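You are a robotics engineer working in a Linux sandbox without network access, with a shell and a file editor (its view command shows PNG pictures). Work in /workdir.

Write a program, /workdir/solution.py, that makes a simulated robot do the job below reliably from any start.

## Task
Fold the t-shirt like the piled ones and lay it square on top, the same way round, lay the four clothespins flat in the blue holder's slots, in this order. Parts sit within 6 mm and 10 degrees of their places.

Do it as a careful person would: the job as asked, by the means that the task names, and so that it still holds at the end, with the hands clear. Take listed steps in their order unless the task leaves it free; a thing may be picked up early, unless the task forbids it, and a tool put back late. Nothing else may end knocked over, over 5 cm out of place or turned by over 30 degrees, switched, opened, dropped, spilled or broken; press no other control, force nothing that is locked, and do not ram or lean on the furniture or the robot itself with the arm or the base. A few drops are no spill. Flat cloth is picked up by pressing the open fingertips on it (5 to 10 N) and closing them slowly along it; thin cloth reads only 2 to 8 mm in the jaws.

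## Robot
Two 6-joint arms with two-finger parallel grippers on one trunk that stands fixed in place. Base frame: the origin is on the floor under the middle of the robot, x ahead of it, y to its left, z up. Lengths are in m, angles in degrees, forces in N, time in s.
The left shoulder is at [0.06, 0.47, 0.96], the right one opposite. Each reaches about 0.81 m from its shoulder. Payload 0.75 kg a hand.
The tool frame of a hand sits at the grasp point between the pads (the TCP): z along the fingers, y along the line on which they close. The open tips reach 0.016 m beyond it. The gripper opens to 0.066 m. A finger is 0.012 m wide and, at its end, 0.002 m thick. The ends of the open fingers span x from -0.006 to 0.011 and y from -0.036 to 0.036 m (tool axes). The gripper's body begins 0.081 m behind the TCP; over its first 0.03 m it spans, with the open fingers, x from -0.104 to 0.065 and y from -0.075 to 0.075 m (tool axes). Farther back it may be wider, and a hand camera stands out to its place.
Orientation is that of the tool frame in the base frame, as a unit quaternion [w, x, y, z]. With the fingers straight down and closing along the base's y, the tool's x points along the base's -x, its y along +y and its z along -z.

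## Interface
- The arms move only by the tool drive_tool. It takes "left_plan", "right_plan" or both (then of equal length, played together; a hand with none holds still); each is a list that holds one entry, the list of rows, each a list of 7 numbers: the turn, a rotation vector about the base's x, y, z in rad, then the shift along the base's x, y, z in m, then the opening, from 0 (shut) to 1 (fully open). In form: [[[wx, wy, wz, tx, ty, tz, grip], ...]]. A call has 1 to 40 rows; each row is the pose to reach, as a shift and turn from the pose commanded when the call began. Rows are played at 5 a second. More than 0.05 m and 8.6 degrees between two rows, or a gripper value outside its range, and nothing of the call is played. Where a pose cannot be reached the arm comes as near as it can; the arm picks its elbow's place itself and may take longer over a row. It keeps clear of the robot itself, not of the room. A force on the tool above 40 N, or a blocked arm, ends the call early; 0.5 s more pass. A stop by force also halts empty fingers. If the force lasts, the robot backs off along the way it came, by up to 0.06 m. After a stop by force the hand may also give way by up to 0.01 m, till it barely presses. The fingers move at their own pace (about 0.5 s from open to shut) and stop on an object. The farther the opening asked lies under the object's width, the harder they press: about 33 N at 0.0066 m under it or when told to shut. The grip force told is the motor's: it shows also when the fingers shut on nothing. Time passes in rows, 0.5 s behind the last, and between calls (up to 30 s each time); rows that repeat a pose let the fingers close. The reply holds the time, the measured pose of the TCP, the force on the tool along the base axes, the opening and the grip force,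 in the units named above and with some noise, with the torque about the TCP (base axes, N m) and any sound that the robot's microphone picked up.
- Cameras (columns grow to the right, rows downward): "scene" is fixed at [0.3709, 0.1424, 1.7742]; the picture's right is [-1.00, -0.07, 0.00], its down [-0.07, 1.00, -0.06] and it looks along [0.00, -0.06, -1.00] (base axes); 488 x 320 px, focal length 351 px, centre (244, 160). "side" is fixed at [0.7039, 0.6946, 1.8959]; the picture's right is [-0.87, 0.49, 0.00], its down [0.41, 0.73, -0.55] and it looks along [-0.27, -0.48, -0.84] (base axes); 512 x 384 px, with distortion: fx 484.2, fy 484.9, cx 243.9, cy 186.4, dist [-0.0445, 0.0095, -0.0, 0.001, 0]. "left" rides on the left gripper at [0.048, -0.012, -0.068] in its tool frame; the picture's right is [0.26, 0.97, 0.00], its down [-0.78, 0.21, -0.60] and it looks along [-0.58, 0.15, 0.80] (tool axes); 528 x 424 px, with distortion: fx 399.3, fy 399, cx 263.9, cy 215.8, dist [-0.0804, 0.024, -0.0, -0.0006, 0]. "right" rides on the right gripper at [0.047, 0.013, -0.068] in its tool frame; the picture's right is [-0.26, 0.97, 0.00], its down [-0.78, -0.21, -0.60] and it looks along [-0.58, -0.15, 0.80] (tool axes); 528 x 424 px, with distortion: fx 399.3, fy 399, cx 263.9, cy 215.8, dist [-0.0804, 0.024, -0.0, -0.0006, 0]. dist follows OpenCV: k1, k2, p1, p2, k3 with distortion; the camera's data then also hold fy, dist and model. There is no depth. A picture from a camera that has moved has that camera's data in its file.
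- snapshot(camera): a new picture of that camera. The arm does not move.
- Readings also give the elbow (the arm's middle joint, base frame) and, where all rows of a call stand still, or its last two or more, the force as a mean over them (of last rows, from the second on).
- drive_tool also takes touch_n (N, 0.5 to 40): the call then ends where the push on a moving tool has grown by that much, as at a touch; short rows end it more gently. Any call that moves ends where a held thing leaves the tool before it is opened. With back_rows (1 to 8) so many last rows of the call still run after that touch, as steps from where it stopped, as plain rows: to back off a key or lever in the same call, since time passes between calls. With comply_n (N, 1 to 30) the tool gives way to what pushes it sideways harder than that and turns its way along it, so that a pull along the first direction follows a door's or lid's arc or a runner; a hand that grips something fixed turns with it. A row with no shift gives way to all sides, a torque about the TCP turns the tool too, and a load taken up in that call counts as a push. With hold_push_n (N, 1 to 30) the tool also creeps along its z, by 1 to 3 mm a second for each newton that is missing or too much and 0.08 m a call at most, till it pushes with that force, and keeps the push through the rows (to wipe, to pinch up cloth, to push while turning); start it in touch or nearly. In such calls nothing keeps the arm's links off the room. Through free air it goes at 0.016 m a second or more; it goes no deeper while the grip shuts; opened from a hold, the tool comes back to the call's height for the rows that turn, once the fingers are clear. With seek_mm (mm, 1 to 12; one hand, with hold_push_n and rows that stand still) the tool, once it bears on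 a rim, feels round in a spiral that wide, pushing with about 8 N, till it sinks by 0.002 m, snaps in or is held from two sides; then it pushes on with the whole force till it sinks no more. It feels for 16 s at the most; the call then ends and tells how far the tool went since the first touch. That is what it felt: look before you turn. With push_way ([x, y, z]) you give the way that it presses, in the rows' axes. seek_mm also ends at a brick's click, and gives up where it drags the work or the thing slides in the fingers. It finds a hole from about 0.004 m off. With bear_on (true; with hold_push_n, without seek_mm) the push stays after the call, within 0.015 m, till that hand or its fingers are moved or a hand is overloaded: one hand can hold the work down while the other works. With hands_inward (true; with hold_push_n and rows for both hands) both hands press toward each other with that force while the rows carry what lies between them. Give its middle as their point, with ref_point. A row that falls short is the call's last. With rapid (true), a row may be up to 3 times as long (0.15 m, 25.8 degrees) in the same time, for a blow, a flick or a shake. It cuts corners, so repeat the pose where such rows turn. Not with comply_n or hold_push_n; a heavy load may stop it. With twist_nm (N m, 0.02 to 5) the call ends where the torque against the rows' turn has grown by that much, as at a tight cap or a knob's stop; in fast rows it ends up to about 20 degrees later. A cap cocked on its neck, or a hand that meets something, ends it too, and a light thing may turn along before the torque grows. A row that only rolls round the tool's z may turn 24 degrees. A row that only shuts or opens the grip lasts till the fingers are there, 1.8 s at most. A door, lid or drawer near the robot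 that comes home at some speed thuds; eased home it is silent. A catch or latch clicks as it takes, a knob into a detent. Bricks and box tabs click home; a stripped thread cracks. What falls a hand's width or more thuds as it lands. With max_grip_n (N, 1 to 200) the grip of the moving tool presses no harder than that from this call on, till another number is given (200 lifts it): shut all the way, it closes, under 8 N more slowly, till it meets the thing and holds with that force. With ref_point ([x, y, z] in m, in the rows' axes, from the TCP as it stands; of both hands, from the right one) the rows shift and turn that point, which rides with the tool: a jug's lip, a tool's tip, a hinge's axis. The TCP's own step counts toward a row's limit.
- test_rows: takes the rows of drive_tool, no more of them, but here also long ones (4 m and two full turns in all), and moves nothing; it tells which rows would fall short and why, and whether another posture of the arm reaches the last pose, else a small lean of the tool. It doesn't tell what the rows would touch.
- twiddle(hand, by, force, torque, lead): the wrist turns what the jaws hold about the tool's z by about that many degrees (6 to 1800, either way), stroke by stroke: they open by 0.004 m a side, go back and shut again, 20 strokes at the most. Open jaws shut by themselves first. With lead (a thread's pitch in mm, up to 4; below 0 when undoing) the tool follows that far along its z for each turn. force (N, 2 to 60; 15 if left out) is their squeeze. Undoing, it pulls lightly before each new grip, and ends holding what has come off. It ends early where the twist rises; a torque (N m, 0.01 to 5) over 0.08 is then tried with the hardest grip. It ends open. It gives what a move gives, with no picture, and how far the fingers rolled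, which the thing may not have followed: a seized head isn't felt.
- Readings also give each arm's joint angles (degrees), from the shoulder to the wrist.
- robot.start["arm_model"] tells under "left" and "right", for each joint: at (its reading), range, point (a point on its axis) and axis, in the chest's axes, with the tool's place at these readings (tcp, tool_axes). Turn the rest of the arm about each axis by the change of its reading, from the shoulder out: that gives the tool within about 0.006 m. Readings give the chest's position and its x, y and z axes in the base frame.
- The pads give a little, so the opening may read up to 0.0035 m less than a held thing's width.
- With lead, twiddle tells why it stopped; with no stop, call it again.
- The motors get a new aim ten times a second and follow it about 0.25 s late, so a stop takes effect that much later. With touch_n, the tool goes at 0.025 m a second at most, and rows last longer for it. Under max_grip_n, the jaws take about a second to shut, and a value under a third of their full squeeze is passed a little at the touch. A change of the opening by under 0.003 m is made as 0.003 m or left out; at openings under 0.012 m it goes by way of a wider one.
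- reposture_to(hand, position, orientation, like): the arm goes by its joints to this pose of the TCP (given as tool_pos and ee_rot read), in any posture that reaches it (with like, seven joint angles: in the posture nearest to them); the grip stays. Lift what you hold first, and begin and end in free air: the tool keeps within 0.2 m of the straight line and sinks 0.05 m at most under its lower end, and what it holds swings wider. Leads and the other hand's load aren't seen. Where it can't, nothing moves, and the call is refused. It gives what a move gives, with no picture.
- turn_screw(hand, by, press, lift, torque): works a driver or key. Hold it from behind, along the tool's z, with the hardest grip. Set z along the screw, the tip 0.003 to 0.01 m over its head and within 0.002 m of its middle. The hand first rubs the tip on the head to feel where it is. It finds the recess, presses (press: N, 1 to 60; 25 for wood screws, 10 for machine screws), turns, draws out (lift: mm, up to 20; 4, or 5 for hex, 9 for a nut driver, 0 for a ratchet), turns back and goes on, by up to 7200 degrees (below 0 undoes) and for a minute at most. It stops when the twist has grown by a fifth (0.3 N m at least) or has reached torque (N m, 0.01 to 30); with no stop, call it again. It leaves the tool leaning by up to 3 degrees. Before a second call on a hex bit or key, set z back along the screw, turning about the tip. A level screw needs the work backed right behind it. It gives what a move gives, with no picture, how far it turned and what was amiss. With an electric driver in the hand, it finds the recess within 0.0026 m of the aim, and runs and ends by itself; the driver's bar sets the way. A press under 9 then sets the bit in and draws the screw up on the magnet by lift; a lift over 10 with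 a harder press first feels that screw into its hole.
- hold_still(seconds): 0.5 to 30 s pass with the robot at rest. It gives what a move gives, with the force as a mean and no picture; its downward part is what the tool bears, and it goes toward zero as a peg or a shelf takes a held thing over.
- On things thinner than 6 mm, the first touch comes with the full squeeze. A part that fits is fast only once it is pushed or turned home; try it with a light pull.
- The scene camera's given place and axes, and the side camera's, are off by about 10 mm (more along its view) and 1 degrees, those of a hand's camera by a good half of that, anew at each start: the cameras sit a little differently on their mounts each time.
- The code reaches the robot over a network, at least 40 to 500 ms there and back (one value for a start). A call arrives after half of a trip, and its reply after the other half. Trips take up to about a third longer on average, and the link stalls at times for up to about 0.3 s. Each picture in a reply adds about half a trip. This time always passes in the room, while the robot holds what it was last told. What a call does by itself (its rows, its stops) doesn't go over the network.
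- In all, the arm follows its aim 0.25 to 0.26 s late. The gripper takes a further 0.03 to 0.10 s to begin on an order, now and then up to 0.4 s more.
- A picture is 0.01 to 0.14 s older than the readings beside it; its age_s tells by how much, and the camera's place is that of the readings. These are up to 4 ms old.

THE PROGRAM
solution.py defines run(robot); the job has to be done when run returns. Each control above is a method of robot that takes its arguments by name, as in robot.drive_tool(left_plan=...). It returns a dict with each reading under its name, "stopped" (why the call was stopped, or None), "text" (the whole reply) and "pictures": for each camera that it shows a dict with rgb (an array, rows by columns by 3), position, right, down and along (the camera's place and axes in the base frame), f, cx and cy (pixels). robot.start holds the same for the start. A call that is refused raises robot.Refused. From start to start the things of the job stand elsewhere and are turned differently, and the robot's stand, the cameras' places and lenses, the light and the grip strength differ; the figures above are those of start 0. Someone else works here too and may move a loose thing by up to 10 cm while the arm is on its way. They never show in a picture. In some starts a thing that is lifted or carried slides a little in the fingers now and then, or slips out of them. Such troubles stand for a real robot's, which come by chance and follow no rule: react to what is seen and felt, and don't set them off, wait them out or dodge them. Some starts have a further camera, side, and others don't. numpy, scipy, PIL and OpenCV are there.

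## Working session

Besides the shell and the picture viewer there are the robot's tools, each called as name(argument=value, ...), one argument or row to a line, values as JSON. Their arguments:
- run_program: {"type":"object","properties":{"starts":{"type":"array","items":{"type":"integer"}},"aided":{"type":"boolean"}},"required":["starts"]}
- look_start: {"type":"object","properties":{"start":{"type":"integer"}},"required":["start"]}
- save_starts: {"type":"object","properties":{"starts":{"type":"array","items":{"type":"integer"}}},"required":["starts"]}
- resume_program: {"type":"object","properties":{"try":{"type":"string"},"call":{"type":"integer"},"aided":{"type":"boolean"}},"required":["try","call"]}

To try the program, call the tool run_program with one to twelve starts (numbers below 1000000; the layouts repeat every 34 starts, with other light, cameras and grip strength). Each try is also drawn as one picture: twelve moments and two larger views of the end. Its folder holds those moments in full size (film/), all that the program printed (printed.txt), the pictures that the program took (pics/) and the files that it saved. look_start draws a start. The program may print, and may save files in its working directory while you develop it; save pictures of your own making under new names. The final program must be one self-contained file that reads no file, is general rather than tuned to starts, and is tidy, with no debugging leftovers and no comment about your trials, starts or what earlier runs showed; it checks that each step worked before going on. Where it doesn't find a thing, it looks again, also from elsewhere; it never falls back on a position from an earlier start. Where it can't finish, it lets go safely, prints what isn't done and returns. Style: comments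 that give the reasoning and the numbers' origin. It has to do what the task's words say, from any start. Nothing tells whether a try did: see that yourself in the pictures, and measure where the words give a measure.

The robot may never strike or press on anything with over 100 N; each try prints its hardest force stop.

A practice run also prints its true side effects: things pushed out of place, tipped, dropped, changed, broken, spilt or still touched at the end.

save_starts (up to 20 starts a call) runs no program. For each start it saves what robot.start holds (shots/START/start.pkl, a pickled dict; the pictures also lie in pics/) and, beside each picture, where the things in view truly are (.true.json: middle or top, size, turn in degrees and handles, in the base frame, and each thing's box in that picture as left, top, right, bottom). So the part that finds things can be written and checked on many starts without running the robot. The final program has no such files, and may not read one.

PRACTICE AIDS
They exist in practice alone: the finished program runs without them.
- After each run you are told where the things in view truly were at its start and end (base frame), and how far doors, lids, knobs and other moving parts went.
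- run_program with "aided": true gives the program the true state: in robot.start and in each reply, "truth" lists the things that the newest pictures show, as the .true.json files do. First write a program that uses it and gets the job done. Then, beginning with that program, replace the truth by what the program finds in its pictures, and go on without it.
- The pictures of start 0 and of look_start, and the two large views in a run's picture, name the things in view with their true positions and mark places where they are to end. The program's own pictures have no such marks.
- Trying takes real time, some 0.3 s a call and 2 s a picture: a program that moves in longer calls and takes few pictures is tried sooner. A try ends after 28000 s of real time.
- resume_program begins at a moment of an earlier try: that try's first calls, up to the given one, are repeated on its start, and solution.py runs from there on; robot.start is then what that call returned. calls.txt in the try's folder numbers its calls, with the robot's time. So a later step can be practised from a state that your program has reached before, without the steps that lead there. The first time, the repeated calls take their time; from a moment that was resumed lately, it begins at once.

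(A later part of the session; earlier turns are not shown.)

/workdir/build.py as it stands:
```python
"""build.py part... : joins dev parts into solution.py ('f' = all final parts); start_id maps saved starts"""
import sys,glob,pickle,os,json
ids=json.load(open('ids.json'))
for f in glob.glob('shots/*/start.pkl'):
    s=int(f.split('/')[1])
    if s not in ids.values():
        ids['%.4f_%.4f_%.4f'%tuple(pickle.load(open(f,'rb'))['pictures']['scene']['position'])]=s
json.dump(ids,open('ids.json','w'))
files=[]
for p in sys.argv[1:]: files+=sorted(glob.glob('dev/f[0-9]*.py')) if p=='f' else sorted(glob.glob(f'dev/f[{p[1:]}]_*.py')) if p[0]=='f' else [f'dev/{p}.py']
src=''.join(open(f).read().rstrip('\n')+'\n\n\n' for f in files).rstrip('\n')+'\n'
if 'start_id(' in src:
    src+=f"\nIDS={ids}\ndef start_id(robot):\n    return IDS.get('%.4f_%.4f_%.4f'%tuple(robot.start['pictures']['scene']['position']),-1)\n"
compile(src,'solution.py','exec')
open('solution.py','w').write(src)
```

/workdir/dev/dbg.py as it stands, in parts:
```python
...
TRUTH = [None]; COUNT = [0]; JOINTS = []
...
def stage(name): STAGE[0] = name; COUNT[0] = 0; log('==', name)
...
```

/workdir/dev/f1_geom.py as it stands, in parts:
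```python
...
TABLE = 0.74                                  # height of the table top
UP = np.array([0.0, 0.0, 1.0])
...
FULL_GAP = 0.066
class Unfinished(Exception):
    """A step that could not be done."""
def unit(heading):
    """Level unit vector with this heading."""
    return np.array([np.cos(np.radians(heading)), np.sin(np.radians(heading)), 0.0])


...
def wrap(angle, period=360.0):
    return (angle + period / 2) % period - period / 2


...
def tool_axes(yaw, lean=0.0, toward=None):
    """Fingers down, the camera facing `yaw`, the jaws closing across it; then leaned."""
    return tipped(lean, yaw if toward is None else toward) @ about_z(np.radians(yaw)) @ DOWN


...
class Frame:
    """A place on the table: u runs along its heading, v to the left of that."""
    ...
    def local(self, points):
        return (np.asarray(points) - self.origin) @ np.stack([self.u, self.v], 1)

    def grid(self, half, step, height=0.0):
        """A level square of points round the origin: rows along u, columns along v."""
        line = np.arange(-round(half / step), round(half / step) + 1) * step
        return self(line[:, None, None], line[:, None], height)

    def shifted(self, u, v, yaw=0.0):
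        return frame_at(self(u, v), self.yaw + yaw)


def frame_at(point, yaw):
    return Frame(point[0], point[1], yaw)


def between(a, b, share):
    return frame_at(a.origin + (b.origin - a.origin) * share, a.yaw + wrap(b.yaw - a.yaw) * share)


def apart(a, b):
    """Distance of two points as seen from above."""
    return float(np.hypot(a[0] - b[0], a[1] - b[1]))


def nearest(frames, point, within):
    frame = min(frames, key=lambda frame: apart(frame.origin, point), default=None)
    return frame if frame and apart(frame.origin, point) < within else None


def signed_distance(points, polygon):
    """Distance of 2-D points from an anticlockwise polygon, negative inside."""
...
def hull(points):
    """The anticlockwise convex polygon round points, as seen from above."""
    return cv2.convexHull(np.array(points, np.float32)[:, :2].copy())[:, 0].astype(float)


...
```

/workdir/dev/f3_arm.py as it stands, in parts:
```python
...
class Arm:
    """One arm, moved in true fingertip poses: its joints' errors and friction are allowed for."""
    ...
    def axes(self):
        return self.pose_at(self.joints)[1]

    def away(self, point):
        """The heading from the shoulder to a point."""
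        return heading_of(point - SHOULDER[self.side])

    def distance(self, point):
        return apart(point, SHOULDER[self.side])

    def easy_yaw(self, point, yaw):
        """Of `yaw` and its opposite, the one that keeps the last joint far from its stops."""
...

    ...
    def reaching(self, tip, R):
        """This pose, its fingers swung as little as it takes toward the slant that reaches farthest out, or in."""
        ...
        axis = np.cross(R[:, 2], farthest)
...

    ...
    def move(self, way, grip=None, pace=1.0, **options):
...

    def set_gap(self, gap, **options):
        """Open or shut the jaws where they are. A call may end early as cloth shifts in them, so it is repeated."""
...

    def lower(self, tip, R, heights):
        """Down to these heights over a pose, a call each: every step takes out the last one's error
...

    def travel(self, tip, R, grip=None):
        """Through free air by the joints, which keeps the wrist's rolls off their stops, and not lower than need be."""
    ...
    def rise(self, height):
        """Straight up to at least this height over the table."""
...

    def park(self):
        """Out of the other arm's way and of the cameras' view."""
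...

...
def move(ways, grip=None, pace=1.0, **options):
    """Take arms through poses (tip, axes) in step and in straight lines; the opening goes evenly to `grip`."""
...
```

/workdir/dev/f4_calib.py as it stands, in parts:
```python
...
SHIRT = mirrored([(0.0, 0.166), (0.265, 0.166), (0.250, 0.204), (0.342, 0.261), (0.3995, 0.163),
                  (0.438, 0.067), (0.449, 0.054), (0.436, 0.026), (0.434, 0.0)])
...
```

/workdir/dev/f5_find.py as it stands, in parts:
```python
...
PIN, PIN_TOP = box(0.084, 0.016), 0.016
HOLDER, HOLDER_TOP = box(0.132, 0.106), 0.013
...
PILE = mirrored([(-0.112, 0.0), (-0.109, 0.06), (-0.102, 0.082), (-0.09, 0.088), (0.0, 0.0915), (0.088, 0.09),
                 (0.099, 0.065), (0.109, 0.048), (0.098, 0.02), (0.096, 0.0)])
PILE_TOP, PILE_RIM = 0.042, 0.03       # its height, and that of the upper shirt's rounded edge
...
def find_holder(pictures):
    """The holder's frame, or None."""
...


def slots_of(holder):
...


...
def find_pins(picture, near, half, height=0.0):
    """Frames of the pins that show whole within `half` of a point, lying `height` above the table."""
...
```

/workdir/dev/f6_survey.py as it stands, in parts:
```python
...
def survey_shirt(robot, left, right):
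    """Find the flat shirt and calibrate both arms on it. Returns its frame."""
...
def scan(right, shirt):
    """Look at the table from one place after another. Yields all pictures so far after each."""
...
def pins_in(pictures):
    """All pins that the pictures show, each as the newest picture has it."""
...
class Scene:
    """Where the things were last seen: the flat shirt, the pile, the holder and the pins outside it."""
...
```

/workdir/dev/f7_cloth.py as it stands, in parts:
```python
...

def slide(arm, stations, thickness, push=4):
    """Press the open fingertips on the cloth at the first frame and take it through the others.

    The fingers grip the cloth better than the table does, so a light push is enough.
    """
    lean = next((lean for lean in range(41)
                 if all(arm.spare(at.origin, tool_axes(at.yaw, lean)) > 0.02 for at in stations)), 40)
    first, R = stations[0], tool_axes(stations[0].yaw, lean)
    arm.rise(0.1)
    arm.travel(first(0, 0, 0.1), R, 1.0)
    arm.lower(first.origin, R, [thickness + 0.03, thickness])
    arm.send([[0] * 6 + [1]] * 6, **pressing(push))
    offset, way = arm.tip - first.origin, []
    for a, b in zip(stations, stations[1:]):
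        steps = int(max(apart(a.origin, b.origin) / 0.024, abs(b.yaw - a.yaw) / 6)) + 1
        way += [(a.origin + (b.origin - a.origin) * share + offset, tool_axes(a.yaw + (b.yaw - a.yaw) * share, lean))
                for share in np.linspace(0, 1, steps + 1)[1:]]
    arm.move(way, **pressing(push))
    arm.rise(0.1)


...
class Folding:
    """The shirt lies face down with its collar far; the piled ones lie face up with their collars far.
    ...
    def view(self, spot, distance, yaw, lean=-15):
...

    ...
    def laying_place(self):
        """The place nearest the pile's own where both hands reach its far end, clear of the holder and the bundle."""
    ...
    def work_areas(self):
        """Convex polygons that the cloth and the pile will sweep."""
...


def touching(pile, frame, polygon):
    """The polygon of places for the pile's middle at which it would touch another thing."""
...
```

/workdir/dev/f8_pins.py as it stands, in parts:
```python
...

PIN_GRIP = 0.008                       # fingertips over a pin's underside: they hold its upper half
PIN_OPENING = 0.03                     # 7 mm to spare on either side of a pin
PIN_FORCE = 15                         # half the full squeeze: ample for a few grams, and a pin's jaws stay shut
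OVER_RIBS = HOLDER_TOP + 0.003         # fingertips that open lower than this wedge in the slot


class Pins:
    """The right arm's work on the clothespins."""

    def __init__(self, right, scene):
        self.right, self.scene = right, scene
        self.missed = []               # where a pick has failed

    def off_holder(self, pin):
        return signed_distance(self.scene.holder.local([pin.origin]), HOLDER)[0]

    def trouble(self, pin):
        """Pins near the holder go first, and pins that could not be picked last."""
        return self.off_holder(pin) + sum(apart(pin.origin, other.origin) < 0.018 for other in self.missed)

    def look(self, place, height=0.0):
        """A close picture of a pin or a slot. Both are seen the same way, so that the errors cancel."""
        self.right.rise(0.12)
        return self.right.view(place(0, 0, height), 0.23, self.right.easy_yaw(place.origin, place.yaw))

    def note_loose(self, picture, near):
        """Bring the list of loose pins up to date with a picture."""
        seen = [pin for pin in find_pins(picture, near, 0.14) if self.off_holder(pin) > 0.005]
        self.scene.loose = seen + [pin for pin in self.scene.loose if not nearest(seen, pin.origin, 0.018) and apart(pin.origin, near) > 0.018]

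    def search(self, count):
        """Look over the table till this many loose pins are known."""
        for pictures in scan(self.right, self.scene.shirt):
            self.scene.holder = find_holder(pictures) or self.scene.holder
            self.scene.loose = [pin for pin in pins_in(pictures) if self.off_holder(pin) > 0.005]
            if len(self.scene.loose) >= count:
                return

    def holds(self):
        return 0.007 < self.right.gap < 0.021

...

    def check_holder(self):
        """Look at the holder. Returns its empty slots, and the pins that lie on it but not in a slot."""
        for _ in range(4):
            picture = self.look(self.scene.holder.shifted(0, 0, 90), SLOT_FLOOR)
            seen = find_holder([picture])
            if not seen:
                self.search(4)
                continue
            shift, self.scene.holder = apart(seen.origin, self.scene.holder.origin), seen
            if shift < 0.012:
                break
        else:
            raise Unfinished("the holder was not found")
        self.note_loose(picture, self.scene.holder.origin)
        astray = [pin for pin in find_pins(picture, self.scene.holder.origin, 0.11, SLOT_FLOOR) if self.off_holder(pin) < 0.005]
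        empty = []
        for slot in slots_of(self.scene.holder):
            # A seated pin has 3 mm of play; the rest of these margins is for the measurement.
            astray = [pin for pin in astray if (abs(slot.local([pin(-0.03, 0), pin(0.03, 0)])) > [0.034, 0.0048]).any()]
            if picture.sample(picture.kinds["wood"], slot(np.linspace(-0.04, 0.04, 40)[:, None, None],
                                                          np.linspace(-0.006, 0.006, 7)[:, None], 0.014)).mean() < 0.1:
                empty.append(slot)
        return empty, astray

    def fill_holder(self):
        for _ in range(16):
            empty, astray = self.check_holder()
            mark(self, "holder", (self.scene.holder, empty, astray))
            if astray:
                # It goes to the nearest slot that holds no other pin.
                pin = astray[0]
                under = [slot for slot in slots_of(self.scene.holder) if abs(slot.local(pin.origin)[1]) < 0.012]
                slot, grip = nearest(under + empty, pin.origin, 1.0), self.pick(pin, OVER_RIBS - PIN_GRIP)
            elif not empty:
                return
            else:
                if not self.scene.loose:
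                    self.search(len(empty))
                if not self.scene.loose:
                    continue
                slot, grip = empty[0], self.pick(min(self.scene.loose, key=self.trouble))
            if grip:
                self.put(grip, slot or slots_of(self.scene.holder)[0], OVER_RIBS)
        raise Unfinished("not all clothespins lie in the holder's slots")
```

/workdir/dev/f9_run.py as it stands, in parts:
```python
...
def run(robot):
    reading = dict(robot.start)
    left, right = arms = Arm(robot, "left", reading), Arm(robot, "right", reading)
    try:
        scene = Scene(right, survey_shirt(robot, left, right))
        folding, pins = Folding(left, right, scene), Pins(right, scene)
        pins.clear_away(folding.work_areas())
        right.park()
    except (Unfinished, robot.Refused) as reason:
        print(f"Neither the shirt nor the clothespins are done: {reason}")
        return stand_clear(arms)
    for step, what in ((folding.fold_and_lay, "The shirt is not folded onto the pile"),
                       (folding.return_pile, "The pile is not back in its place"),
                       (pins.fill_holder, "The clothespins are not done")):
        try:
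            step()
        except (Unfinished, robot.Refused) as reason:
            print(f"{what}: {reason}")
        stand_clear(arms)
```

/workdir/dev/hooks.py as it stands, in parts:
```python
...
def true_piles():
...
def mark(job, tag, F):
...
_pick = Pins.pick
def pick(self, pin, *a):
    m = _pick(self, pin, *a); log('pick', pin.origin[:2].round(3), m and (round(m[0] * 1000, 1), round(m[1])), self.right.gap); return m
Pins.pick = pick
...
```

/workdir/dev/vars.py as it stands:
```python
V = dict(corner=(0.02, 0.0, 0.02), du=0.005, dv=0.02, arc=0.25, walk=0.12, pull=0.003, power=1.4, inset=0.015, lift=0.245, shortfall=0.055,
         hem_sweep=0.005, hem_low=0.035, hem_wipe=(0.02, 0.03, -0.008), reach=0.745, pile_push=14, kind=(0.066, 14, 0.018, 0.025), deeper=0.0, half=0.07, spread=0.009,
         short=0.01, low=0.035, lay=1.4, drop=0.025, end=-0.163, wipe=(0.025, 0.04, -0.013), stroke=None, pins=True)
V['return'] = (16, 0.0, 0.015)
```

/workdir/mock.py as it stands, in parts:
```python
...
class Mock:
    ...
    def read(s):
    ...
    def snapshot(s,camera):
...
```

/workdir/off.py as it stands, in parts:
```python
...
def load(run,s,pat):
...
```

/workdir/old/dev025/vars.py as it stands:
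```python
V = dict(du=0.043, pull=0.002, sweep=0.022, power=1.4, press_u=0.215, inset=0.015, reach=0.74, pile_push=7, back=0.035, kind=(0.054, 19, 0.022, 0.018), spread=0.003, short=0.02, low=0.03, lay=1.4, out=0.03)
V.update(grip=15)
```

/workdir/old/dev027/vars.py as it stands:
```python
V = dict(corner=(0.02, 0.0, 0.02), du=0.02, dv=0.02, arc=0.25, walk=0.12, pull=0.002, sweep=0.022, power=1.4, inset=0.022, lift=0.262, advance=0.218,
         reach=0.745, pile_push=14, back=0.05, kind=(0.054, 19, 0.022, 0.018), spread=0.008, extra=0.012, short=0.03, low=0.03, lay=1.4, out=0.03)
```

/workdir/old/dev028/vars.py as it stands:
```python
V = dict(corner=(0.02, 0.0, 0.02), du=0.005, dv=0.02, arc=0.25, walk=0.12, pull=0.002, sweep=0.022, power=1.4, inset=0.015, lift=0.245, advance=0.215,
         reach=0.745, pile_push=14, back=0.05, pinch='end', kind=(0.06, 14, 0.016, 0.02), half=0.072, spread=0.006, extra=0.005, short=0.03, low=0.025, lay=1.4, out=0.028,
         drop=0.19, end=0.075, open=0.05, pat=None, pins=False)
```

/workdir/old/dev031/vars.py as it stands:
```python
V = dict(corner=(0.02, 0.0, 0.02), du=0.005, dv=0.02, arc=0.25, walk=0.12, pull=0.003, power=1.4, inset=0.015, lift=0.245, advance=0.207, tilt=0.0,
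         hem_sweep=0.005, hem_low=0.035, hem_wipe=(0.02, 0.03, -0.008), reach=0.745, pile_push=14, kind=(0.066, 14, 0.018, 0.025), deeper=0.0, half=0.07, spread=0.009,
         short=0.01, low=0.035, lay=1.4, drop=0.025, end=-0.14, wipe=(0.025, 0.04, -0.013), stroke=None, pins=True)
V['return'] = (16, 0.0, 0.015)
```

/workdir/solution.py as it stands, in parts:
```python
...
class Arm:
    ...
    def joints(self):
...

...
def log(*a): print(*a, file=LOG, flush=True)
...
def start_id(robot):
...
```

View /workdir/pics/a.png

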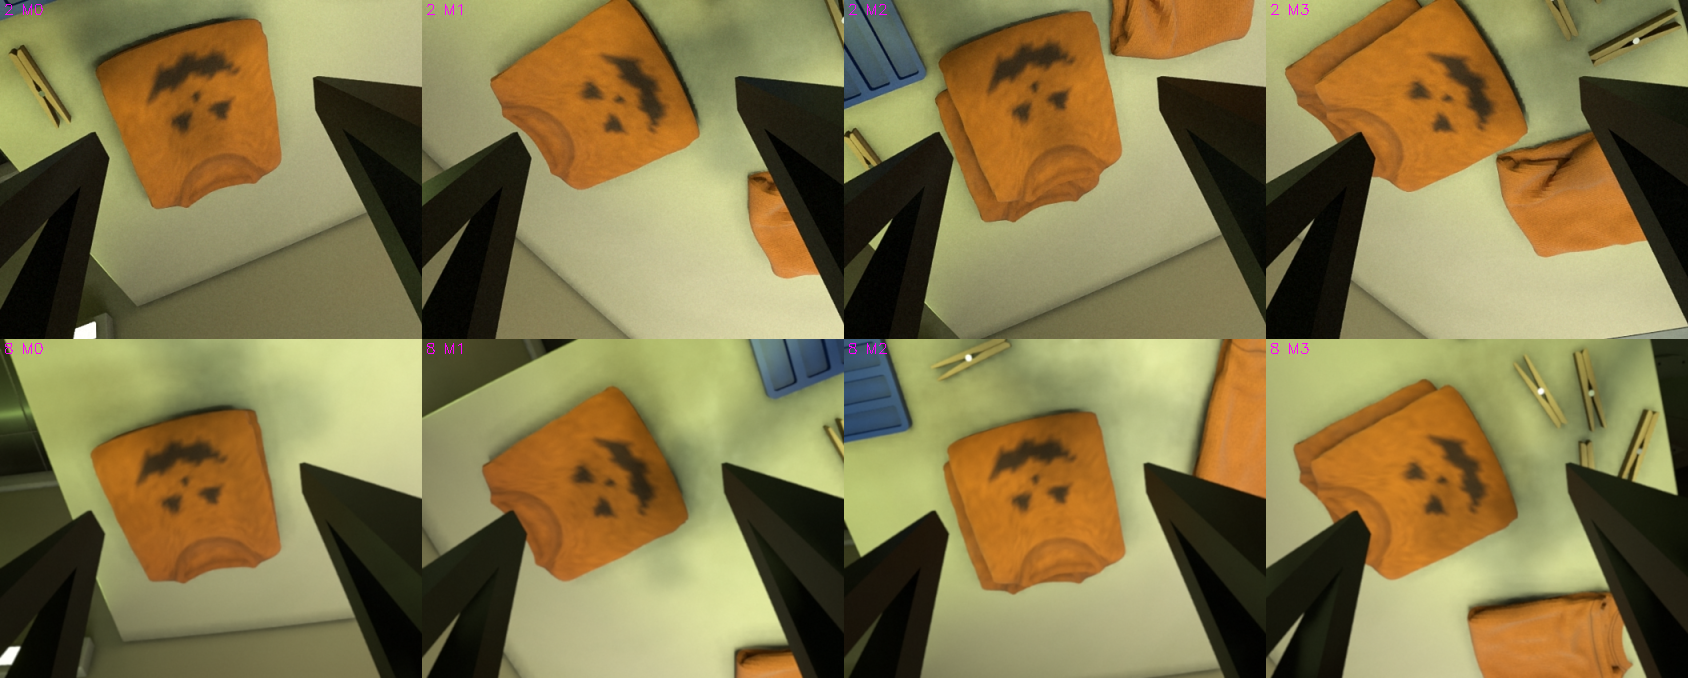

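```bash
cd /workdir; grep -n "pile_push" runs/030_start2/solution.py runs/029_start*/solution.py runs/028_start*/solution.py | sed -E 's/.*(runs\/[0-9]+).*(pile_push[^,)]*).*/\1 \2/' | sort | uniq -c; head -1 runs/030_start*/log.txt | tr '\n' ' ' | cut -c1-1500; echo; diff <(sed -n '/^def slide/,/^# ---/p' runs/030_start2/solution.py) <(sed -n '/^def slide/,/^# ---/p' dev/f7_cloth.py); diff <(sed -n '/def bring_in_pile/,/def lay_on/p' runs/030_start2/solution.py) <(sed -n '/def bring_in_pile/,/def lay_on/p' dev/f7_cloth.py); python3 - <<'E'
import pickle,numpy as np,glob,re
np.set_printoptions(suppress=True,precision=0,linewidth=200)
for d in sorted(glob.glob('runs/03[012]_*')):
    J=pickle.load(open(d+'/joints.pkl','rb'))
    S=[j for j in J if j['side']=='right' and j['opt'].get('hold_push_n',0)>=9]
    low=re.findall(r'lower (.*)',open(d+'/log.txt').read())
    print(d[5:].ljust(12),' | '.join(f"push {j['opt']['hold_push_n']} n{j['n']} d{j['d']*1000} miss{j['miss']*1000} F{j['F']}" for j in S[:1]), low[:1])
E
```

```text
     12 runs/028 pile_push"]
     12 runs/028 pile_push=14
      1 runs/029 pile_push"]
      1 runs/030 pile_push"]
      1 runs/030 pile_push=14
==> runs/030_start14/log.txt <== {'advance': 0.215, 'hem_wipe': (0.03, 0.02, 0.01), 'wipe': (0.045, 0.025, 0.005), 'stroke': (4, 0.05, 0.03, 0.0), 'return': (16, -0.05, 0.015, 0, 0)}  ==> runs/030_start19/log.txt <== {'kind': (0.066, 20, 0.022, 0.036), 'hem_low': 0.022, 'stroke': (4, 0.04, 0.025, 0.0), 'return': (24, -0.05, 0.015, 0, 0.02)}  ==> runs/030_start2/log.txt <== {'stroke': (4, 0.04, 0.025, 0.0), 'return': (16, 0.02, 0.015, 0, 0)}  ==> runs/030_start20/log.txt <== {'hem_sweep': 0.016, 'low': 0.018, 'wipe': (0.015, 0.045, 0.0), 'stroke': (4, 0.04, 0.0, 0.025), 'return': (16, 0.05, 0.015, 0, 0.025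)}  ==> runs/030_start24/log.txt <== {'advance': 0.195, 'hem_low': 0.022, 'deeper': 0.005, 'stroke': (4, 0.04, 0.025, 0.0), 'return': (16, 0.0, 0.015, 0.01, 0.02)}  ==> runs/030_start25/log.txt <== {'advance': 0.215, 'low': 0.035, 'wipe': (0.025, 0.04, -0.015), 'stroke': (4, 0.04, 0.0, 0.03), 'return': (10, 0.02, 0.02, 0, 0)}  ==> runs/030_start28/log.txt <== {'hem_sweep': 0.005, 'spread': 0.01, 'short': 0.0, 'stroke': (4, 0.04, 0.025, 0.0), 'return': (30, 0.02, 0.015, 0, 0.02)}  ==> runs/030_start3/log.txt <== {'hem_low': 0.022, 'low': 0.018, 'stroke': (4, 0.04, 0.0, 0.03), 'return': (24, 0.02, 0.015, 0, 0)}  ==> runs/030_start30/log.txt <== {'power': 2.0, 'lay': 2.0, 'half': 0.078, 'stroke': (4, 0.04, 0.025, 0.0), 'return': (16, 0.02, 0.015, 0, 0.03)}  ==> runs/030_start7/log.txt <== {'hem_sweep': 0.005, 'kind': (0.066, 20, 0.022, 0.028), 'stroke': (8, 0.04, 0.025, 0.0), 'r

030_start14  push 14 n7 d[-101.  109.    0.] miss[ 22. -14.  -1.] F[ 6. -1. 12.] ['[(16.2, -9.1, -3.0)]']
030_start19  push 14 n6 d[-90.  81.   0.] miss[ 18. -14.  -0.] F[ 6. -0. 10.] ['[(7.9, 3.0, -2.0)]']
030_start2   push 14 n5 d[-87.  74.   0.] miss[ 18. -14.   0.] F[ 8. -0. 11.] ['[(9.0, 0.5, -2.0)]']
030_start20  push 14 n6 d[-72. 119.   0.] miss[ 21. -13.  -1.] F[ 0. -7. 15.] ['[(10.1, 2.6, -3.0)]']
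030_start24  push 14 n3 d[-25.  58.   0.] miss[ 13. -11.  -0.] F[-3. -6. 12.] ['[(11.2, 4.4, -2.0)]']
030_start25  push 14 n8 d[-130.  117.    0.] miss[21. -9. -0.] F[ 7. -1. 13.] ['[(10.1, 2.8, -2.0)]']
030_start28  push 14 n7 d[-96. 123.   0.] miss[ 18. -11.   0.] F[ 4. -2. 13.] ['[(10.0, 2.2, -3.0)]']
030_start3   push 14 n5 d[-58.  87.   0.] miss[ 19. -14.   1.] F[-2. -6. 14.] ['[(13.3, -0.7, -2.0)]']
030_start30  push 14 n4 d[-69.  50.   0.] miss[ 18. -10.   1.] F[7. 1. 9.] ['[(10.9, 1.9, -2.0)]']
030_start7   push 14 n9 d[-164.  124.    0.] miss[ 21. -12.   0.] F[ 8.  0. 13.] ['[(13.8, 6.6, -3.0)]']
030_start8   push 14 n8 d[-139.   98.    0.] miss[21. -8. -2.] F[ 7. -1. 13.] ['[(13.7, 8.7, -3.0)]']
030_start9   push 14 n2 d[-31.  29.   0.] miss[10. -4.  1.] F[ 7. -0. 10.] ['[(13.4, 5.1, -3.0)]']
031_start14  push 14 n7 d[-101.  109.    0.] miss[ 21. -12.  -1.] F[ 5. -0. 12.] ['[(10.3, -1.9, -3.0)]']
031_start19  push 14 n6 d[-89.  82.   0.] miss[ 20. -11.   0.] F[ 6.  0. 10.] ['[(9.7, 2.4, -2.0)]']
031_start2   push 14 n5 d[-86.  74.   0.] miss[ 18. -11.   0.] F[7. 1. 9.] ['[(48.2, -33.3, -3.0)]']
031_start20  push 14 n6 d[-73. 119.   0.] miss[ 20. -14.  -1.] F[-0. -8. 15.] ['[(11.0, 1.8, -3.0)]']
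031_start24  push 14 n3 d[-24.  59.   0.] miss[ 13. -11.   1.] F[-3. -7. 11.] ['[(12.3, 5.4, -2.0)]']
031_start25  push 14 n8 d[-122.  127.    0.] miss[ 22. -11.   0.] F[ 6. -1. 12.] ['[(9.1, 3.8, -3.0)]']
031_start28  push 14 n7 d[-96. 123.   0.] miss[ 19. -14.   0.] F[ 5. -1. 12.] ['[(9.1, 2.8, -3.0)]']
031_start3   push 14 n5 d[-58.  87.   0.] miss[11. -7.  2.] F[-2. -5.  9.] ['[(12.6, 7.8, -2.0)]']
031_start30  push 14 n4 d[-69.  50.   0.] miss[17. -7.  0.] F[ 6.  0. 10.] ['[(13.6, -1.0, -3.0)]']
031_start7   push 14 n9 d[-155.  126.    0.] miss[ 22. -14.   0.] F[ 6. -1. 14.] ['[(12.7, 5.7, -3.0)]']
031_start8   push 14 n8 d[-131.  108.    0.] miss[ 21. -11.  -1.] F[ 7. -1. 12.] ['[(33.5, -22.3, -3.0)]']
031_start9   push 14 n2 d[-22.  38.   0.] miss[ 9. -5.  1.] F[-1. -5. 11.] ['[(12.2, 4.4, -3.0)]']
032_start0   push 14 n3 d[-66. -28.   0.] miss[7. 4. 1.] F[7. 3. 7.] ['[(7.7, 1.2, -3.0)]']
032_start1   push 14 n7 d[-115.  101.    0.] miss[ 21. -10.   0.] F[ 7.  0. 13.] ['[(20.5, -4.9, -2.0)]']
032_start10  push 14 n3 d[-46.  49.   0.] miss[14. -7.  1.] F[ 7.  0. 11.] ['[(12.5, 6.6, -2.0)]']
032_start11  push 14 n8 d[-140.   97.    0.] miss[ 22. -10.  -2.] F[ 7. -1. 12.] ['[(11.3, -1.2, -3.0)]']
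032_start16  push 14 n4 d[-71.  48.   0.] miss[15. -8.  1.] F[7. 3. 8.] ['[(12.9, 9.9, -2.0)]']
032_start26   ['[(8.0, 2.9, -2.0)]']
032_start27  push 14 n2 d[-11.  29.   0.] miss[ 12. -12.   1.] F[-5. -8. 10.] ['[(10.0, 3.0, -2.0)]']
032_start31  push 14 n7 d[-120.   88.    0.] miss[20. -9.  0.] F[ 5.  0. 11.] ['[(77.2, -45.4, -1.0)]']
032_start32  push 14 n9 d[-146.  128.    0.] miss[ 21. -10.   1.] F[ 5. -1. 12.] ['[(10.3, -1.9, -3.0)]']
032_start4   push 14 n6 d[-101.   98.    0.] miss[19. -8.  0.] F[ 7. -0. 12.] ['[(12.0, 2.0, -2.0)]']
032_start5   push 14 n5 d[-63.  88.   0.] miss[ 20. -13.   0.] F[-1. -8. 15.] ['[(9.1, -1.2, -3.0)]']
032_start6   push 14 n6 d[-81. 105.   0.] miss[ 17. -11.   0.] F[ 7. -1. 11.] ['[(13.1, 9.7, -3.0)]']
```

```bash
cd /workdir
python3 - <<'E'
f='dev/f8_pins.py'; s=open(f).read()
a=s.index('PIN_GRIP'); b=s.index('    def check_holder')
new='''PIN_GRIP = 0.008                       # fingertips over a pin's underside: they hold its upper half
PIN_OPENING = 0.03                     # 7 mm to spare on either side of a pin
PIN_FORCE = 15                         # half the full squeeze: ample for a few grams, and a pin's jaws stay shut
OVER_RIBS = HOLDER_TOP + 0.005         # fingertips that open below the holder's top wedge in the slot
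PIN_REACH = 0.64                       # farther from a shoulder, the fingers lean too much to take a pin squarely


def clearance(pin, polygons, half=0.042):
    """How far a pin's axis stays outside all of some convex polygons."""
    points = np.array([pin(u, 0)[:2] for u in (-half, 0, half)])
    return min((signed_distance(points, polygon).min() for polygon in polygons), default=1.0)


def footprint(*things):
    """The convex polygon round some things, each a frame and an outline in it."""
    return hull([frame(u, v) for frame, polygon in things for u, v in polygon])


class Pins:
    """The work on the clothespins. The right arm does it; the left one brings in those that lie too far for it."""

    def __init__(self, left, right, scene):
        self.left, self.right, self.scene = left, right, scene
        self.missed = []               # where a pick has failed
        self.things = [(scene.shirt, SHIRT), (scene.holder, HOLDER), (scene.pile, PILE)]
        # Whatever lies between things that stand on the table is table too.
        self.table = footprint(*self.things, *((pin, PIN) for pin in scene.loose))

    def off_holder(self, pin):
        return signed_distance(self.scene.holder.local([pin.origin]), HOLDER)[0]

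    def trouble(self, pin):
        """Pins near the holder go first, and pins that could not be picked last."""
        return self.off_holder(pin) + sum(apart(pin.origin, other.origin) < 0.018 for other in self.missed)

    def arm_for(self, pin):
        return self.left if self.right.distance(pin.origin) > max(PIN_REACH, self.left.distance(pin.origin)) else self.right

    def look(self, arm, place, height=0.0):
        """A close picture of a pin or a slot. Both are seen the same way, so that the errors cancel."""
        arm.rise(0.12)
        return arm.view(place(0, 0, height), 0.23, arm.easy_yaw(place.origin, place.yaw))

    def note_loose(self, picture, near):
        """Bring the list of loose pins up to date with a picture."""
        seen = [pin for pin in find_pins(picture, near, 0.14) if self.off_holder(pin) > 0.005]
        self.scene.loose = seen + [pin for pin in self.scene.loose
                                   if not nearest(seen, pin.origin, 0.018) and apart(pin.origin, near) > 0.018]

    def search(self, count):
        """Look over the table till this many loose pins are known."""
        for pictures in scan(self.right, self.scene.shirt):
            self.scene.holder = find_holder(pictures) or self.scene.holder
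            self.scene.loose = [pin for pin in pins_in(pictures) if self.off_holder(pin) > 0.005]
            if len(self.scene.loose) >= count:
                return

    def pick(self, arm, pin, height=0.0):
        """Lift the pin at or near a frame. Returns how it lies in the hand, or None if it was not got."""
        for _ in range(3):
            picture = self.look(arm, pin, height)
            self.note_loose(picture, pin.origin)
            seen = nearest(find_pins(picture, pin.origin, 0.08, height), pin.origin, 0.025)
            if not seen:
                return None
            shift, pin = apart(seen.origin, pin.origin), seen
            if shift < 0.012:
                break
        yaw = arm.easy_yaw(pin.origin, pin.yaw)
        tip, R = arm.reaching(pin(0, 0, height + PIN_GRIP), tool_axes(yaw))
        arm.move([(tip + UP * 0.05, R)], PIN_OPENING / FULL_GAP)
        arm.lower(tip, R, [0.028, 0.014, 0.005, 0.0])
        if arm.tip[2] < tip[2] + 0.005:                        # else a finger stands on something
            arm.set_gap(0, max_grip_n=PIN_FORCE)
        ahead = (pin.origin - arm.tip) @ unit(yaw)             # sideways, the jaws centre it
        lean = np.degrees(np.arctan2(arm.axes[:, 2] @ unit(yaw), -arm.axes[2, 2]))
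        arm.rise(0.05)
        if not holds_pin(arm):
            arm.set_gap(PIN_OPENING)
            self.missed.append(pin)
            return None
        self.scene.loose = [other for other in self.scene.loose if apart(other.origin, pin.origin) > 0.018]
        return ahead, lean

    def put(self, arm, grip, place, height):
        """Lay the held pin at a frame, with the fingertips this high. True unless it slipped out on the way."""
        ahead, lean = grip
        yaw = arm.easy_yaw(place.origin, place.yaw)
        tip, R = arm.reaching(place(0, 0, height) - unit(yaw) * ahead, tool_axes(yaw, lean))
        # Carried low, a pin that slips does not bounce far; near the pile it has to go higher.
        clear = signed_distance(self.scene.pile.local(np.linspace(arm.tip, tip, 12)), PILE).min()
        level = 0.05 if clear > 0.07 else 0.13
        arm.rise(level)
        arm.travel(np.r_[tip[:2], TABLE + level], R)
        arm.lower(tip, R, [0.025, 0.015])
        if not holds_pin(arm):
            arm.set_gap(PIN_OPENING)
            return False
        arm.lower(tip, R, [0.008, 0.003, 0.0])
        for higher in (0.004, 0.008, 0.012, 0.016):
            arm.set_gap(0.026)
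            if arm.gap > 0.0235:
                break
            # Wider than a slot it does not open: the fingers are between the ribs, and would lift the holder.
            arm.set_gap(0, max_grip_n=PIN_FORCE)
            arm.move([(tip + UP * higher, R)])
        else:
            arm.set_gap(PIN_OPENING)
        arm.move([(arm.tip + UP * up, R) for up in (0.015, 0.05)], pace=0.5)
        return True

    def set_aside(self, pin, areas=()):
        """Move a pin to free table in the right arm's reach, out of some areas if possible."""
        arm = self.arm_for(pin)
        taken = [footprint(thing) for thing in self.things + [(other, PIN) for other in self.scene.loose if other is not pin]]
        points = self.scene.holder.grid(0.3, 0.012).reshape(-1, 3)
        spots = [frame_at(point, yaw) for point in points[signed_distance(points[:, :2], self.table) < 0] for yaw in (0, 90)
                 if point[0] > 0.26 and max(arm.distance(point), self.right.distance(point)) < PIN_REACH - 0.01]
        spots = [spot for spot in spots if clearance(spot, taken, 0.03) > 0.026]           # room for the fingers
        spot = max(spots, key=lambda spot: min(clearance(spot, areas), 0.05) - apart(spot.origin, pin.origin) / 20, default=None)
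        if not spot or arm is self.right and clearance(spot, areas) < clearance(pin, areas) + 0.01:
            return False
        if arm is self.left:
            self.right.park()
        grip = self.pick(arm, pin)
        if grip and self.put(arm, grip, spot, PIN_GRIP + 0.002):
            self.note_loose(self.look(arm, spot), spot.origin)
        if arm is self.left:
            arm.park()
        return True

    def clear_away(self, areas):
        """Move the loose pins out of some areas, as far as there is room for them elsewhere."""
        for _ in range(10):
            if len(self.scene.loose) < 4:
                self.search(4)
            in_the_way = sorted((pin for pin in self.scene.loose if clearance(pin, areas) < 0), key=lambda pin: clearance(pin, areas))
            if not any(self.set_aside(pin, areas) for pin in in_the_way):
                return

'''
s=s[:a]+new+s[b:]
s=s.replace('''class Pins:
    """The work''','''def holds_pin(arm):
    return 0.007 < arm.gap < 0.021


class Pins:
    """The work''')
s=s.replace("picture = self.look(self.scene.holder.shifted","picture = self.look(self.right, self.scene.holder.shifted")
a=s.index('    def fill_holder')
s=s[:a]+'''    def fill_holder(self):
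        right = self.right
        for _ in range(16):
            empty, astray = self.check_holder()
            mark(self, "holder", (self.scene.holder, empty, astray))
            if astray:
                # It goes to the nearest slot that holds no other pin.
                pin, slots = astray[0], slots_of(self.scene.holder)
                under = [slot for slot in slots if abs(slot.local(pin.origin)[1]) < 0.012]
                slot, grip = nearest(under + empty or slots, pin.origin, 1.0), self.pick(right, pin, OVER_RIBS - PIN_GRIP - 0.002)
            elif not empty:
                return
            else:
                if not self.scene.loose:
                    self.search(len(empty))
                pin = min(self.scene.loose, key=self.trouble, default=None)
                if not pin or self.arm_for(pin) is self.left and self.set_aside(pin):
                    continue
                slot, grip = empty[0], self.pick(right, pin)
            if grip:
                self.put(right, grip, slot, OVER_RIBS)
        raise Unfinished("not all clothespins lie in the holder's slots")
'''
open(f,'w').write(s)
f='dev/f9_run.py'; s=open(f).read(); s=s.replace("Pins(right, scene)","Pins(left, right, scene)"); open(f,'w').write(s)
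f='dev/hooks.py'; s=open(f).read()
s=s.replace('''def pick(self, pin, *a):
    m = _pick(self, pin, *a); log('pick', pin.origin[:2].round(3), m and (round(m[0] * 1000, 1), round(m[1])), self.right.gap); return m''','''def pick(self, arm, pin, *a):
    m = _pick(self, arm, pin, *a); log('pick', arm.side, pin.origin[:2].round(3), m and (round(m[0] * 1000, 1), round(m[1])), arm.gap); return m''')
open(f,'w').write(s)
f='dev/f7_cloth.py'; s=open(f).read()
s=s.replace("def slide(arm, stations, thickness, push=4):","def slide(arm, stations, thickness, push=4, step=0.024):").replace("apart(a.origin, b.origin) / 0.024,","apart(a.origin, b.origin) / step,")
open(f,'w').write(s)
E
cat > dev/y7.py <<'E'
VARIANTS = {}
CONDS = [(6, 0.024), (14, 0.024), (24, 0.024), (14, 0.008), (24, 0.008)]
@guarded
def run(robot):
    reading = dict(robot.start); stage('C')
    left, right = Arm(robot, "left", reading), Arm(robot, "right", reading)
    scene = Scene(right, survey_shirt(robot, left, right))
    folding, pins = Folding(left, right, scene), Pins(left, right, scene)
    pins.clear_away(folding.work_areas())
    log('loose', [(p.origin[:2].round(3), round(clearance(p, folding.work_areas()), 3)) for p in scene.loose])
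    stage('M'); home = scene.pile; goal = folding.laying_place()
    # keep off the flat shirt
    while signed_distance(np.array([goal.origin[:2]]), touching(home, scene.shirt, SHIRT))[0] < 0.01 and apart(goal.origin, home.origin) > 0.03:
        goal = between(home, goal, 0.93)
    def state():
        for _ in range(2):
            right.reading.update(robot.snapshot(camera='right')); TRUTH[0] = right.reading.get('truth'); P = true_piles()
            if len(P) == 2: break
            right.view(scene.pile(-0.04, 0, PILE_TOP), 0.36, scene.pile.yaw, -20)
        P = [Frame(*p.origin[:2], wrap(p.yaw, 180)) for p in P]; scene.pile = P[0]
        return P[0], P[0].local(P[1].origin) * 1000
    right.view(home(-0.04, 0, PILE_TOP), 0.36, home.yaw, -20)
    top, low = state(); k = start_id(robot)
    for i in range(15):
        push, step = CONDS[(i + k) % len(CONDS)]
        for name, to in (('in', goal), ('out', home)):
            yaw = right.away((top.origin + to.origin) / 2); beyond = max(right.distance(to.origin), right.distance(top.origin), 0.71) - 0.71
            slide(right, [frame_at(at.origin, yaw).shifted(-beyond, 0) for at in (top, to)], PILE_TOP, push, step)
            F = JOINTS[-2]['F']; t0, l0 = top, low; top, low = state()
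            log('DRAG', name, push, step, 'moved', round(apart(t0.origin, top.origin) * 1000), 'of', round(apart(t0.origin, to.origin) * 1000), 'turn', round(top.yaw - t0.yaw), 'shear', round(np.linalg.norm(low - l0)), (low).round(), 'F', F)
            if np.linalg.norm(low) > 75: return right.park()
    right.park()
E
python3 build.py f dbg vars hooks y6 && timeout 550 python3 mock.py 31 11 2>&1 | tail -5; python3 build.py f dbg vars hooks y7
```

```text
Traceback (most recent call last):
  File "/workdir/mock.py", line 126, in <module>
    except Exception as e: info.append(traceback.format_exc()[-500:]); cv2.imwrite('pics/a.png',M.last[...,::-1])
                                                                                                ^^^^^^
AttributeError: 'Mock' object has no attribute 'last'
```

```bash
cd /workdir; sed -n 85,140p mock.py | cut -c1-240
```

```text
    M.cloth=F,P
_ce=Folding.carry_end
def ce(self,held,st):
    _ce(self,held,st)
    if M.stage=="H" and len(st)==12: M.cloth=(st[-1][0].shifted(0.262-0.434,0),(STRIP).clip([0.25,-1],1))
Folding.carry_end=ce
_fh=Folding.fold_hem
def fh(self,*a):
    b=_fh(self,*a); M.cloth=(b,PILE); return b
Folding.fold_hem=fh
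after(Folding,'lay_on_pile',lambda self,*a: setattr(M,'cloth',(Frame(2,2,0),PILE)))
def staged(cls,name,tag):
    f=getattr(cls,name)
    def g(self,*a):
        M.stage=tag if isinstance(tag,str) else tag(*a); return f(self,*a)
    setattr(cls,name,g)
for n,t in dict(fold_side=lambda s,side:'L' if side>0 else 'R',bring_in_right_cuff='D',bring_in_strip='W',fold_hem='H',turn_round='T',bring_in_pile='M',lay_on_pile='Y',return_pile='B').items(): staged(Folding,n,t)
_mp=Scene.measure_pile
def mp(self,*a):
    if M.stage=='B': M.pile=self.pile; M.trace.append(round(apart(self.pile.origin,M.home.origin)*1000))
    return _mp(self,*a)
Scene.measure_pile=mp
LL=lay.layouts(); RNG=np.random.default_rng(int(os.environ.get('NOISE',0)))
for k in map(int,sys.argv[1:]) if sys.argv[1:] else range(34):
    l=LL[k]
    if l['P'] is None or len(l['pins'])<4 or not l['holder']: print(k,'incomplete'); continue
    M=Mock(l); rd=M.read(); L,R=Arm(M,'left',rd),Arm(M,'right',rd); info=[]
    M.trace=[]; M.home=l['P']
    try:
        if os.environ.get('FULL'):
            S=survey_shirt(M,L,R); M.stage='S'; sc=Scene(R,S)
        else:
            L.mount,R.mount=M.mount['left'],M.mount['right']; sc=Scene.__new__(Scene); vars(sc).update(right=R,shirt=l['S'],pile=l['P'],holder=M.holder,loose=list(M.pins)); R.park(); L.park()
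        F,K=Folding(L,R,sc),Pins(R,sc); before=list(M.pins); P=sc.pile
        M.stage='K'; K.clear_away(F.work_areas()); R.park(); info+=['parked',sum(p not in before for p in M.pins),'in',[round(c*1000) for p in M.pins if (c:=min(signed_distance(np.array([p(u,0)[:2] for u in(-.045,0,.045)]),a).min() for a in
        if os.environ.get('KONLY'): raise Unfinished
        if os.environ.get('BONLY'): sc.pile=F.laying_place(); M.cloth=(Frame(2,2,0),PILE)
        else: F.fold_and_lay(); stand_clear([L,R])
        if not os.environ.get('NOB'): F.return_pile()
        if os.environ.get('FULL'): M.stage='P'; K.fill_holder(); R.park()
    except Unfinished as e: info.append(str(e))
    except Exception as e: info.append(traceback.format_exc()[-500:]); cv2.imwrite('pics/a.png',M.last[...,::-1])
    print(k,*info,M.trace,M.calls,M.pics,M.rows,{a+':'+b:round(v) for (a,b),v in M.worst.items()},flush=True)
```

```bash
cd /workdir; sed -i 's/Pins(R,sc)/Pins(L,R,sc)/; s/0.262-0.434/0.262-0.434/' mock.py; sed -n 1,60p mock.py | cut -c1-200; python3 build.py f dbg vars hooks y6 && KONLY=1 timeout 550 python3 mock.py 31 11 3 7 2>&1 | tail -5; python3 build.py f dbg vars hooks y7
```

```text
"""mock.py layouts.. : runs the final parts on an ideal robot with flat drawn things; reports joint limits and clearances"""
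import sys,glob,pickle,traceback,os
for f in sorted(glob.glob('dev/f[1-9]*.py')): exec(open(f).read())
import lay
np.set_printoptions(suppress=True,linewidth=170,precision=3,legacy='1.25')
exec(open('dev/vars.py').read())
def mark(job,tag,F):
    pass
ST=pickle.load(open('shots/0/start.pkl','rb'))
BODY=np.array([[x,y,z] for x in np.linspace(-.104,.065,9) for y in np.linspace(-.075,.075,7) for z in(-.081,-.111) if abs(x)<.035 or abs(y)<.035])-TIP
class Mock:
    def __init__(s,l):
        s.start=ST; s.q={k:np.radians(ST[k+'_joint angles'])[[0,1,3,4,5,6]] for k in SHOULDER}; s.cmd={k:forward(k,s.q[k]) for k in SHOULDER}
        s.gap={k:.066 for k in SHOULDER}; s.cloth=(l['S'],SHIRT); s.pile=l['P']; s.holder=frame_at(l['holder'][0]['centre'],l['holder'][0]['yaw'])
        s.pins=[frame_at(t['centre'],t['yaw']) for t in l['pins']]; s.held=None; s.stage='C'; s.worst={}; s.calls=s.pics=s.rows=0
        s.mount={}
        for k in SHOULDER:
            p=Picture(ST['pictures'][k]); w,x,y,z=ST[k+'_ee_rot']; R=Rotation.from_quat([x,y,z,w]).as_matrix(); s.mount[k]=R.T@(p.place-ST[k+'_tool_pos']),R.T@p.axes
    def note(s,key,v):
        k=(s.stage,key); s.worst[k]=max(s.worst.get(k,-9e9),v)
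    def read(s):
        r={'stopped':None,'text':'','clock':0}
        for k,q in s.q.items():
            t,R=forward(k,q); x,y,z,w=Rotation.from_matrix(R).as_quat()
            r.update({k+'_tool_pos':t-R@TIP,k+'_ee_rot':[w,x,y,z],k+'_finger_gap':s.gap[k],k+'_contact_force':[0,0,0],k+'_joint angles':np.degrees(np.insert(q,2,0))})
        return r
    def drive_tool(s,left_plan=None,right_plan=None,**o):
        s.calls+=1; plans={k:np.array(p[0]) for k,p in(('left',left_plan),('right',right_plan)) if p}; n=len(next(iter(plans.values()))); assert n<=40; s.rows+=n; c0=dict(s.cmd)
        for i in range(n):
            for k,rows in plans.items():
                row=rows[i]; prev=rows[i-1] if i else np.zeros(7); assert 0<=row[6]<=1,row
                assert np.linalg.norm(row[3:6]-prev[3:6])<=.05 and np.degrees(np.linalg.norm(rotvec(turn(row[:3])@turn(prev[:3]).T)))<=8.6
                t0,R0=c0[k]; R=turn(row[:3])@R0; t=t0-R0@TIP+row[3:6]+R@TIP; s.cmd[k]=t,R
                g=inverse(k,t,R,s.q[k]); q=np.clip(s.q[k],g-DEAD_BAND,g+DEAD_BAND); step=np.degrees(abs(q-s.q[k]).max()); s.q[k]=q; d=np.degrees(q); t,R=forward(k,q); K=k[0]
                if os.environ.get('QQ')==s.stage and k=='left' and len(plans)==2: print('   ',d.round(),t.round(2),R[:,2].round(2))
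                if abs(d[5])>165: s.note(K+'J7',abs(d[5]))
                if d[1]>70: s.note(K+'J2',d[1])
                if abs(d[3])>150: s.note(K+'J5',abs(d[3]))
                if abs(d[4])>110: s.note(K+'J6',abs(d[4]))
                if step>22: s.note(K+'step',step)
                if np.linalg.norm(t-s.cmd[k][0])>.02: s.note(K+'short',np.linalg.norm(t-s.cmd[k][0])*1000)
                B=t+BODY@R.T; low=B[:,2].min()-TABLE
                if low<.015: s.note(K+'low',-low*1000)
                if t[0]<.255 and t[2]<.9: s.note(K+'near',-t[0]*1000)
                if row[6]<.02 and s.gap[k]>.02 or (row[6]<.02 and s.gap[k]>0.0136):
                    p=nearest(s.pins,t,.012) if k=='right' and t[2]<.76 else None
                    if p: s.held=p; s.pins.remove(p); s.rel=(R.T@(p.origin-t),R.T@p.u); s.gap[k]=.0135
                    else: s.gap[k]=.004
                elif row[6]>=.02:
                    s.gap[k]=row[6]*.066
                    if k=='right' and s.held: s.pins.append(frame_at(t+R@s.rel[0],heading_of(R@s.rel[1]))); s.held=None
            (tl,Rl),(tr,Rr)=(forward(k,s.q[k]) for k in('left','right'))
            if np.linalg.norm(tl-tr)<.35:
                G=BODY
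                dd=np.linalg.norm((tl+G@Rl.T)[:,None]-(tr+G@Rr.T),axis=-1).min()
                if dd<.03: s.note('hands',-dd*1000)
        if os.environ.get('Q')==s.stage: print(n,*[np.degrees(s.q[k]).round().astype(int) for k in plans],*[forward(k,s.q[k])[0].round(2) for k in plans])
        return s.read()
    def snapshot(s,camera):
        s.pics+=1; d=dict(ST['pictures'][camera])
31 parked 2 in [-28, -33] y 0.16  [] 136 12 616 {}
11 incomplete
3 parked 1 in [] y 0.16  [] 22 2 89 {}
7 parked 1 in [-1] y 0.16  [] 22 2 90 {}
```

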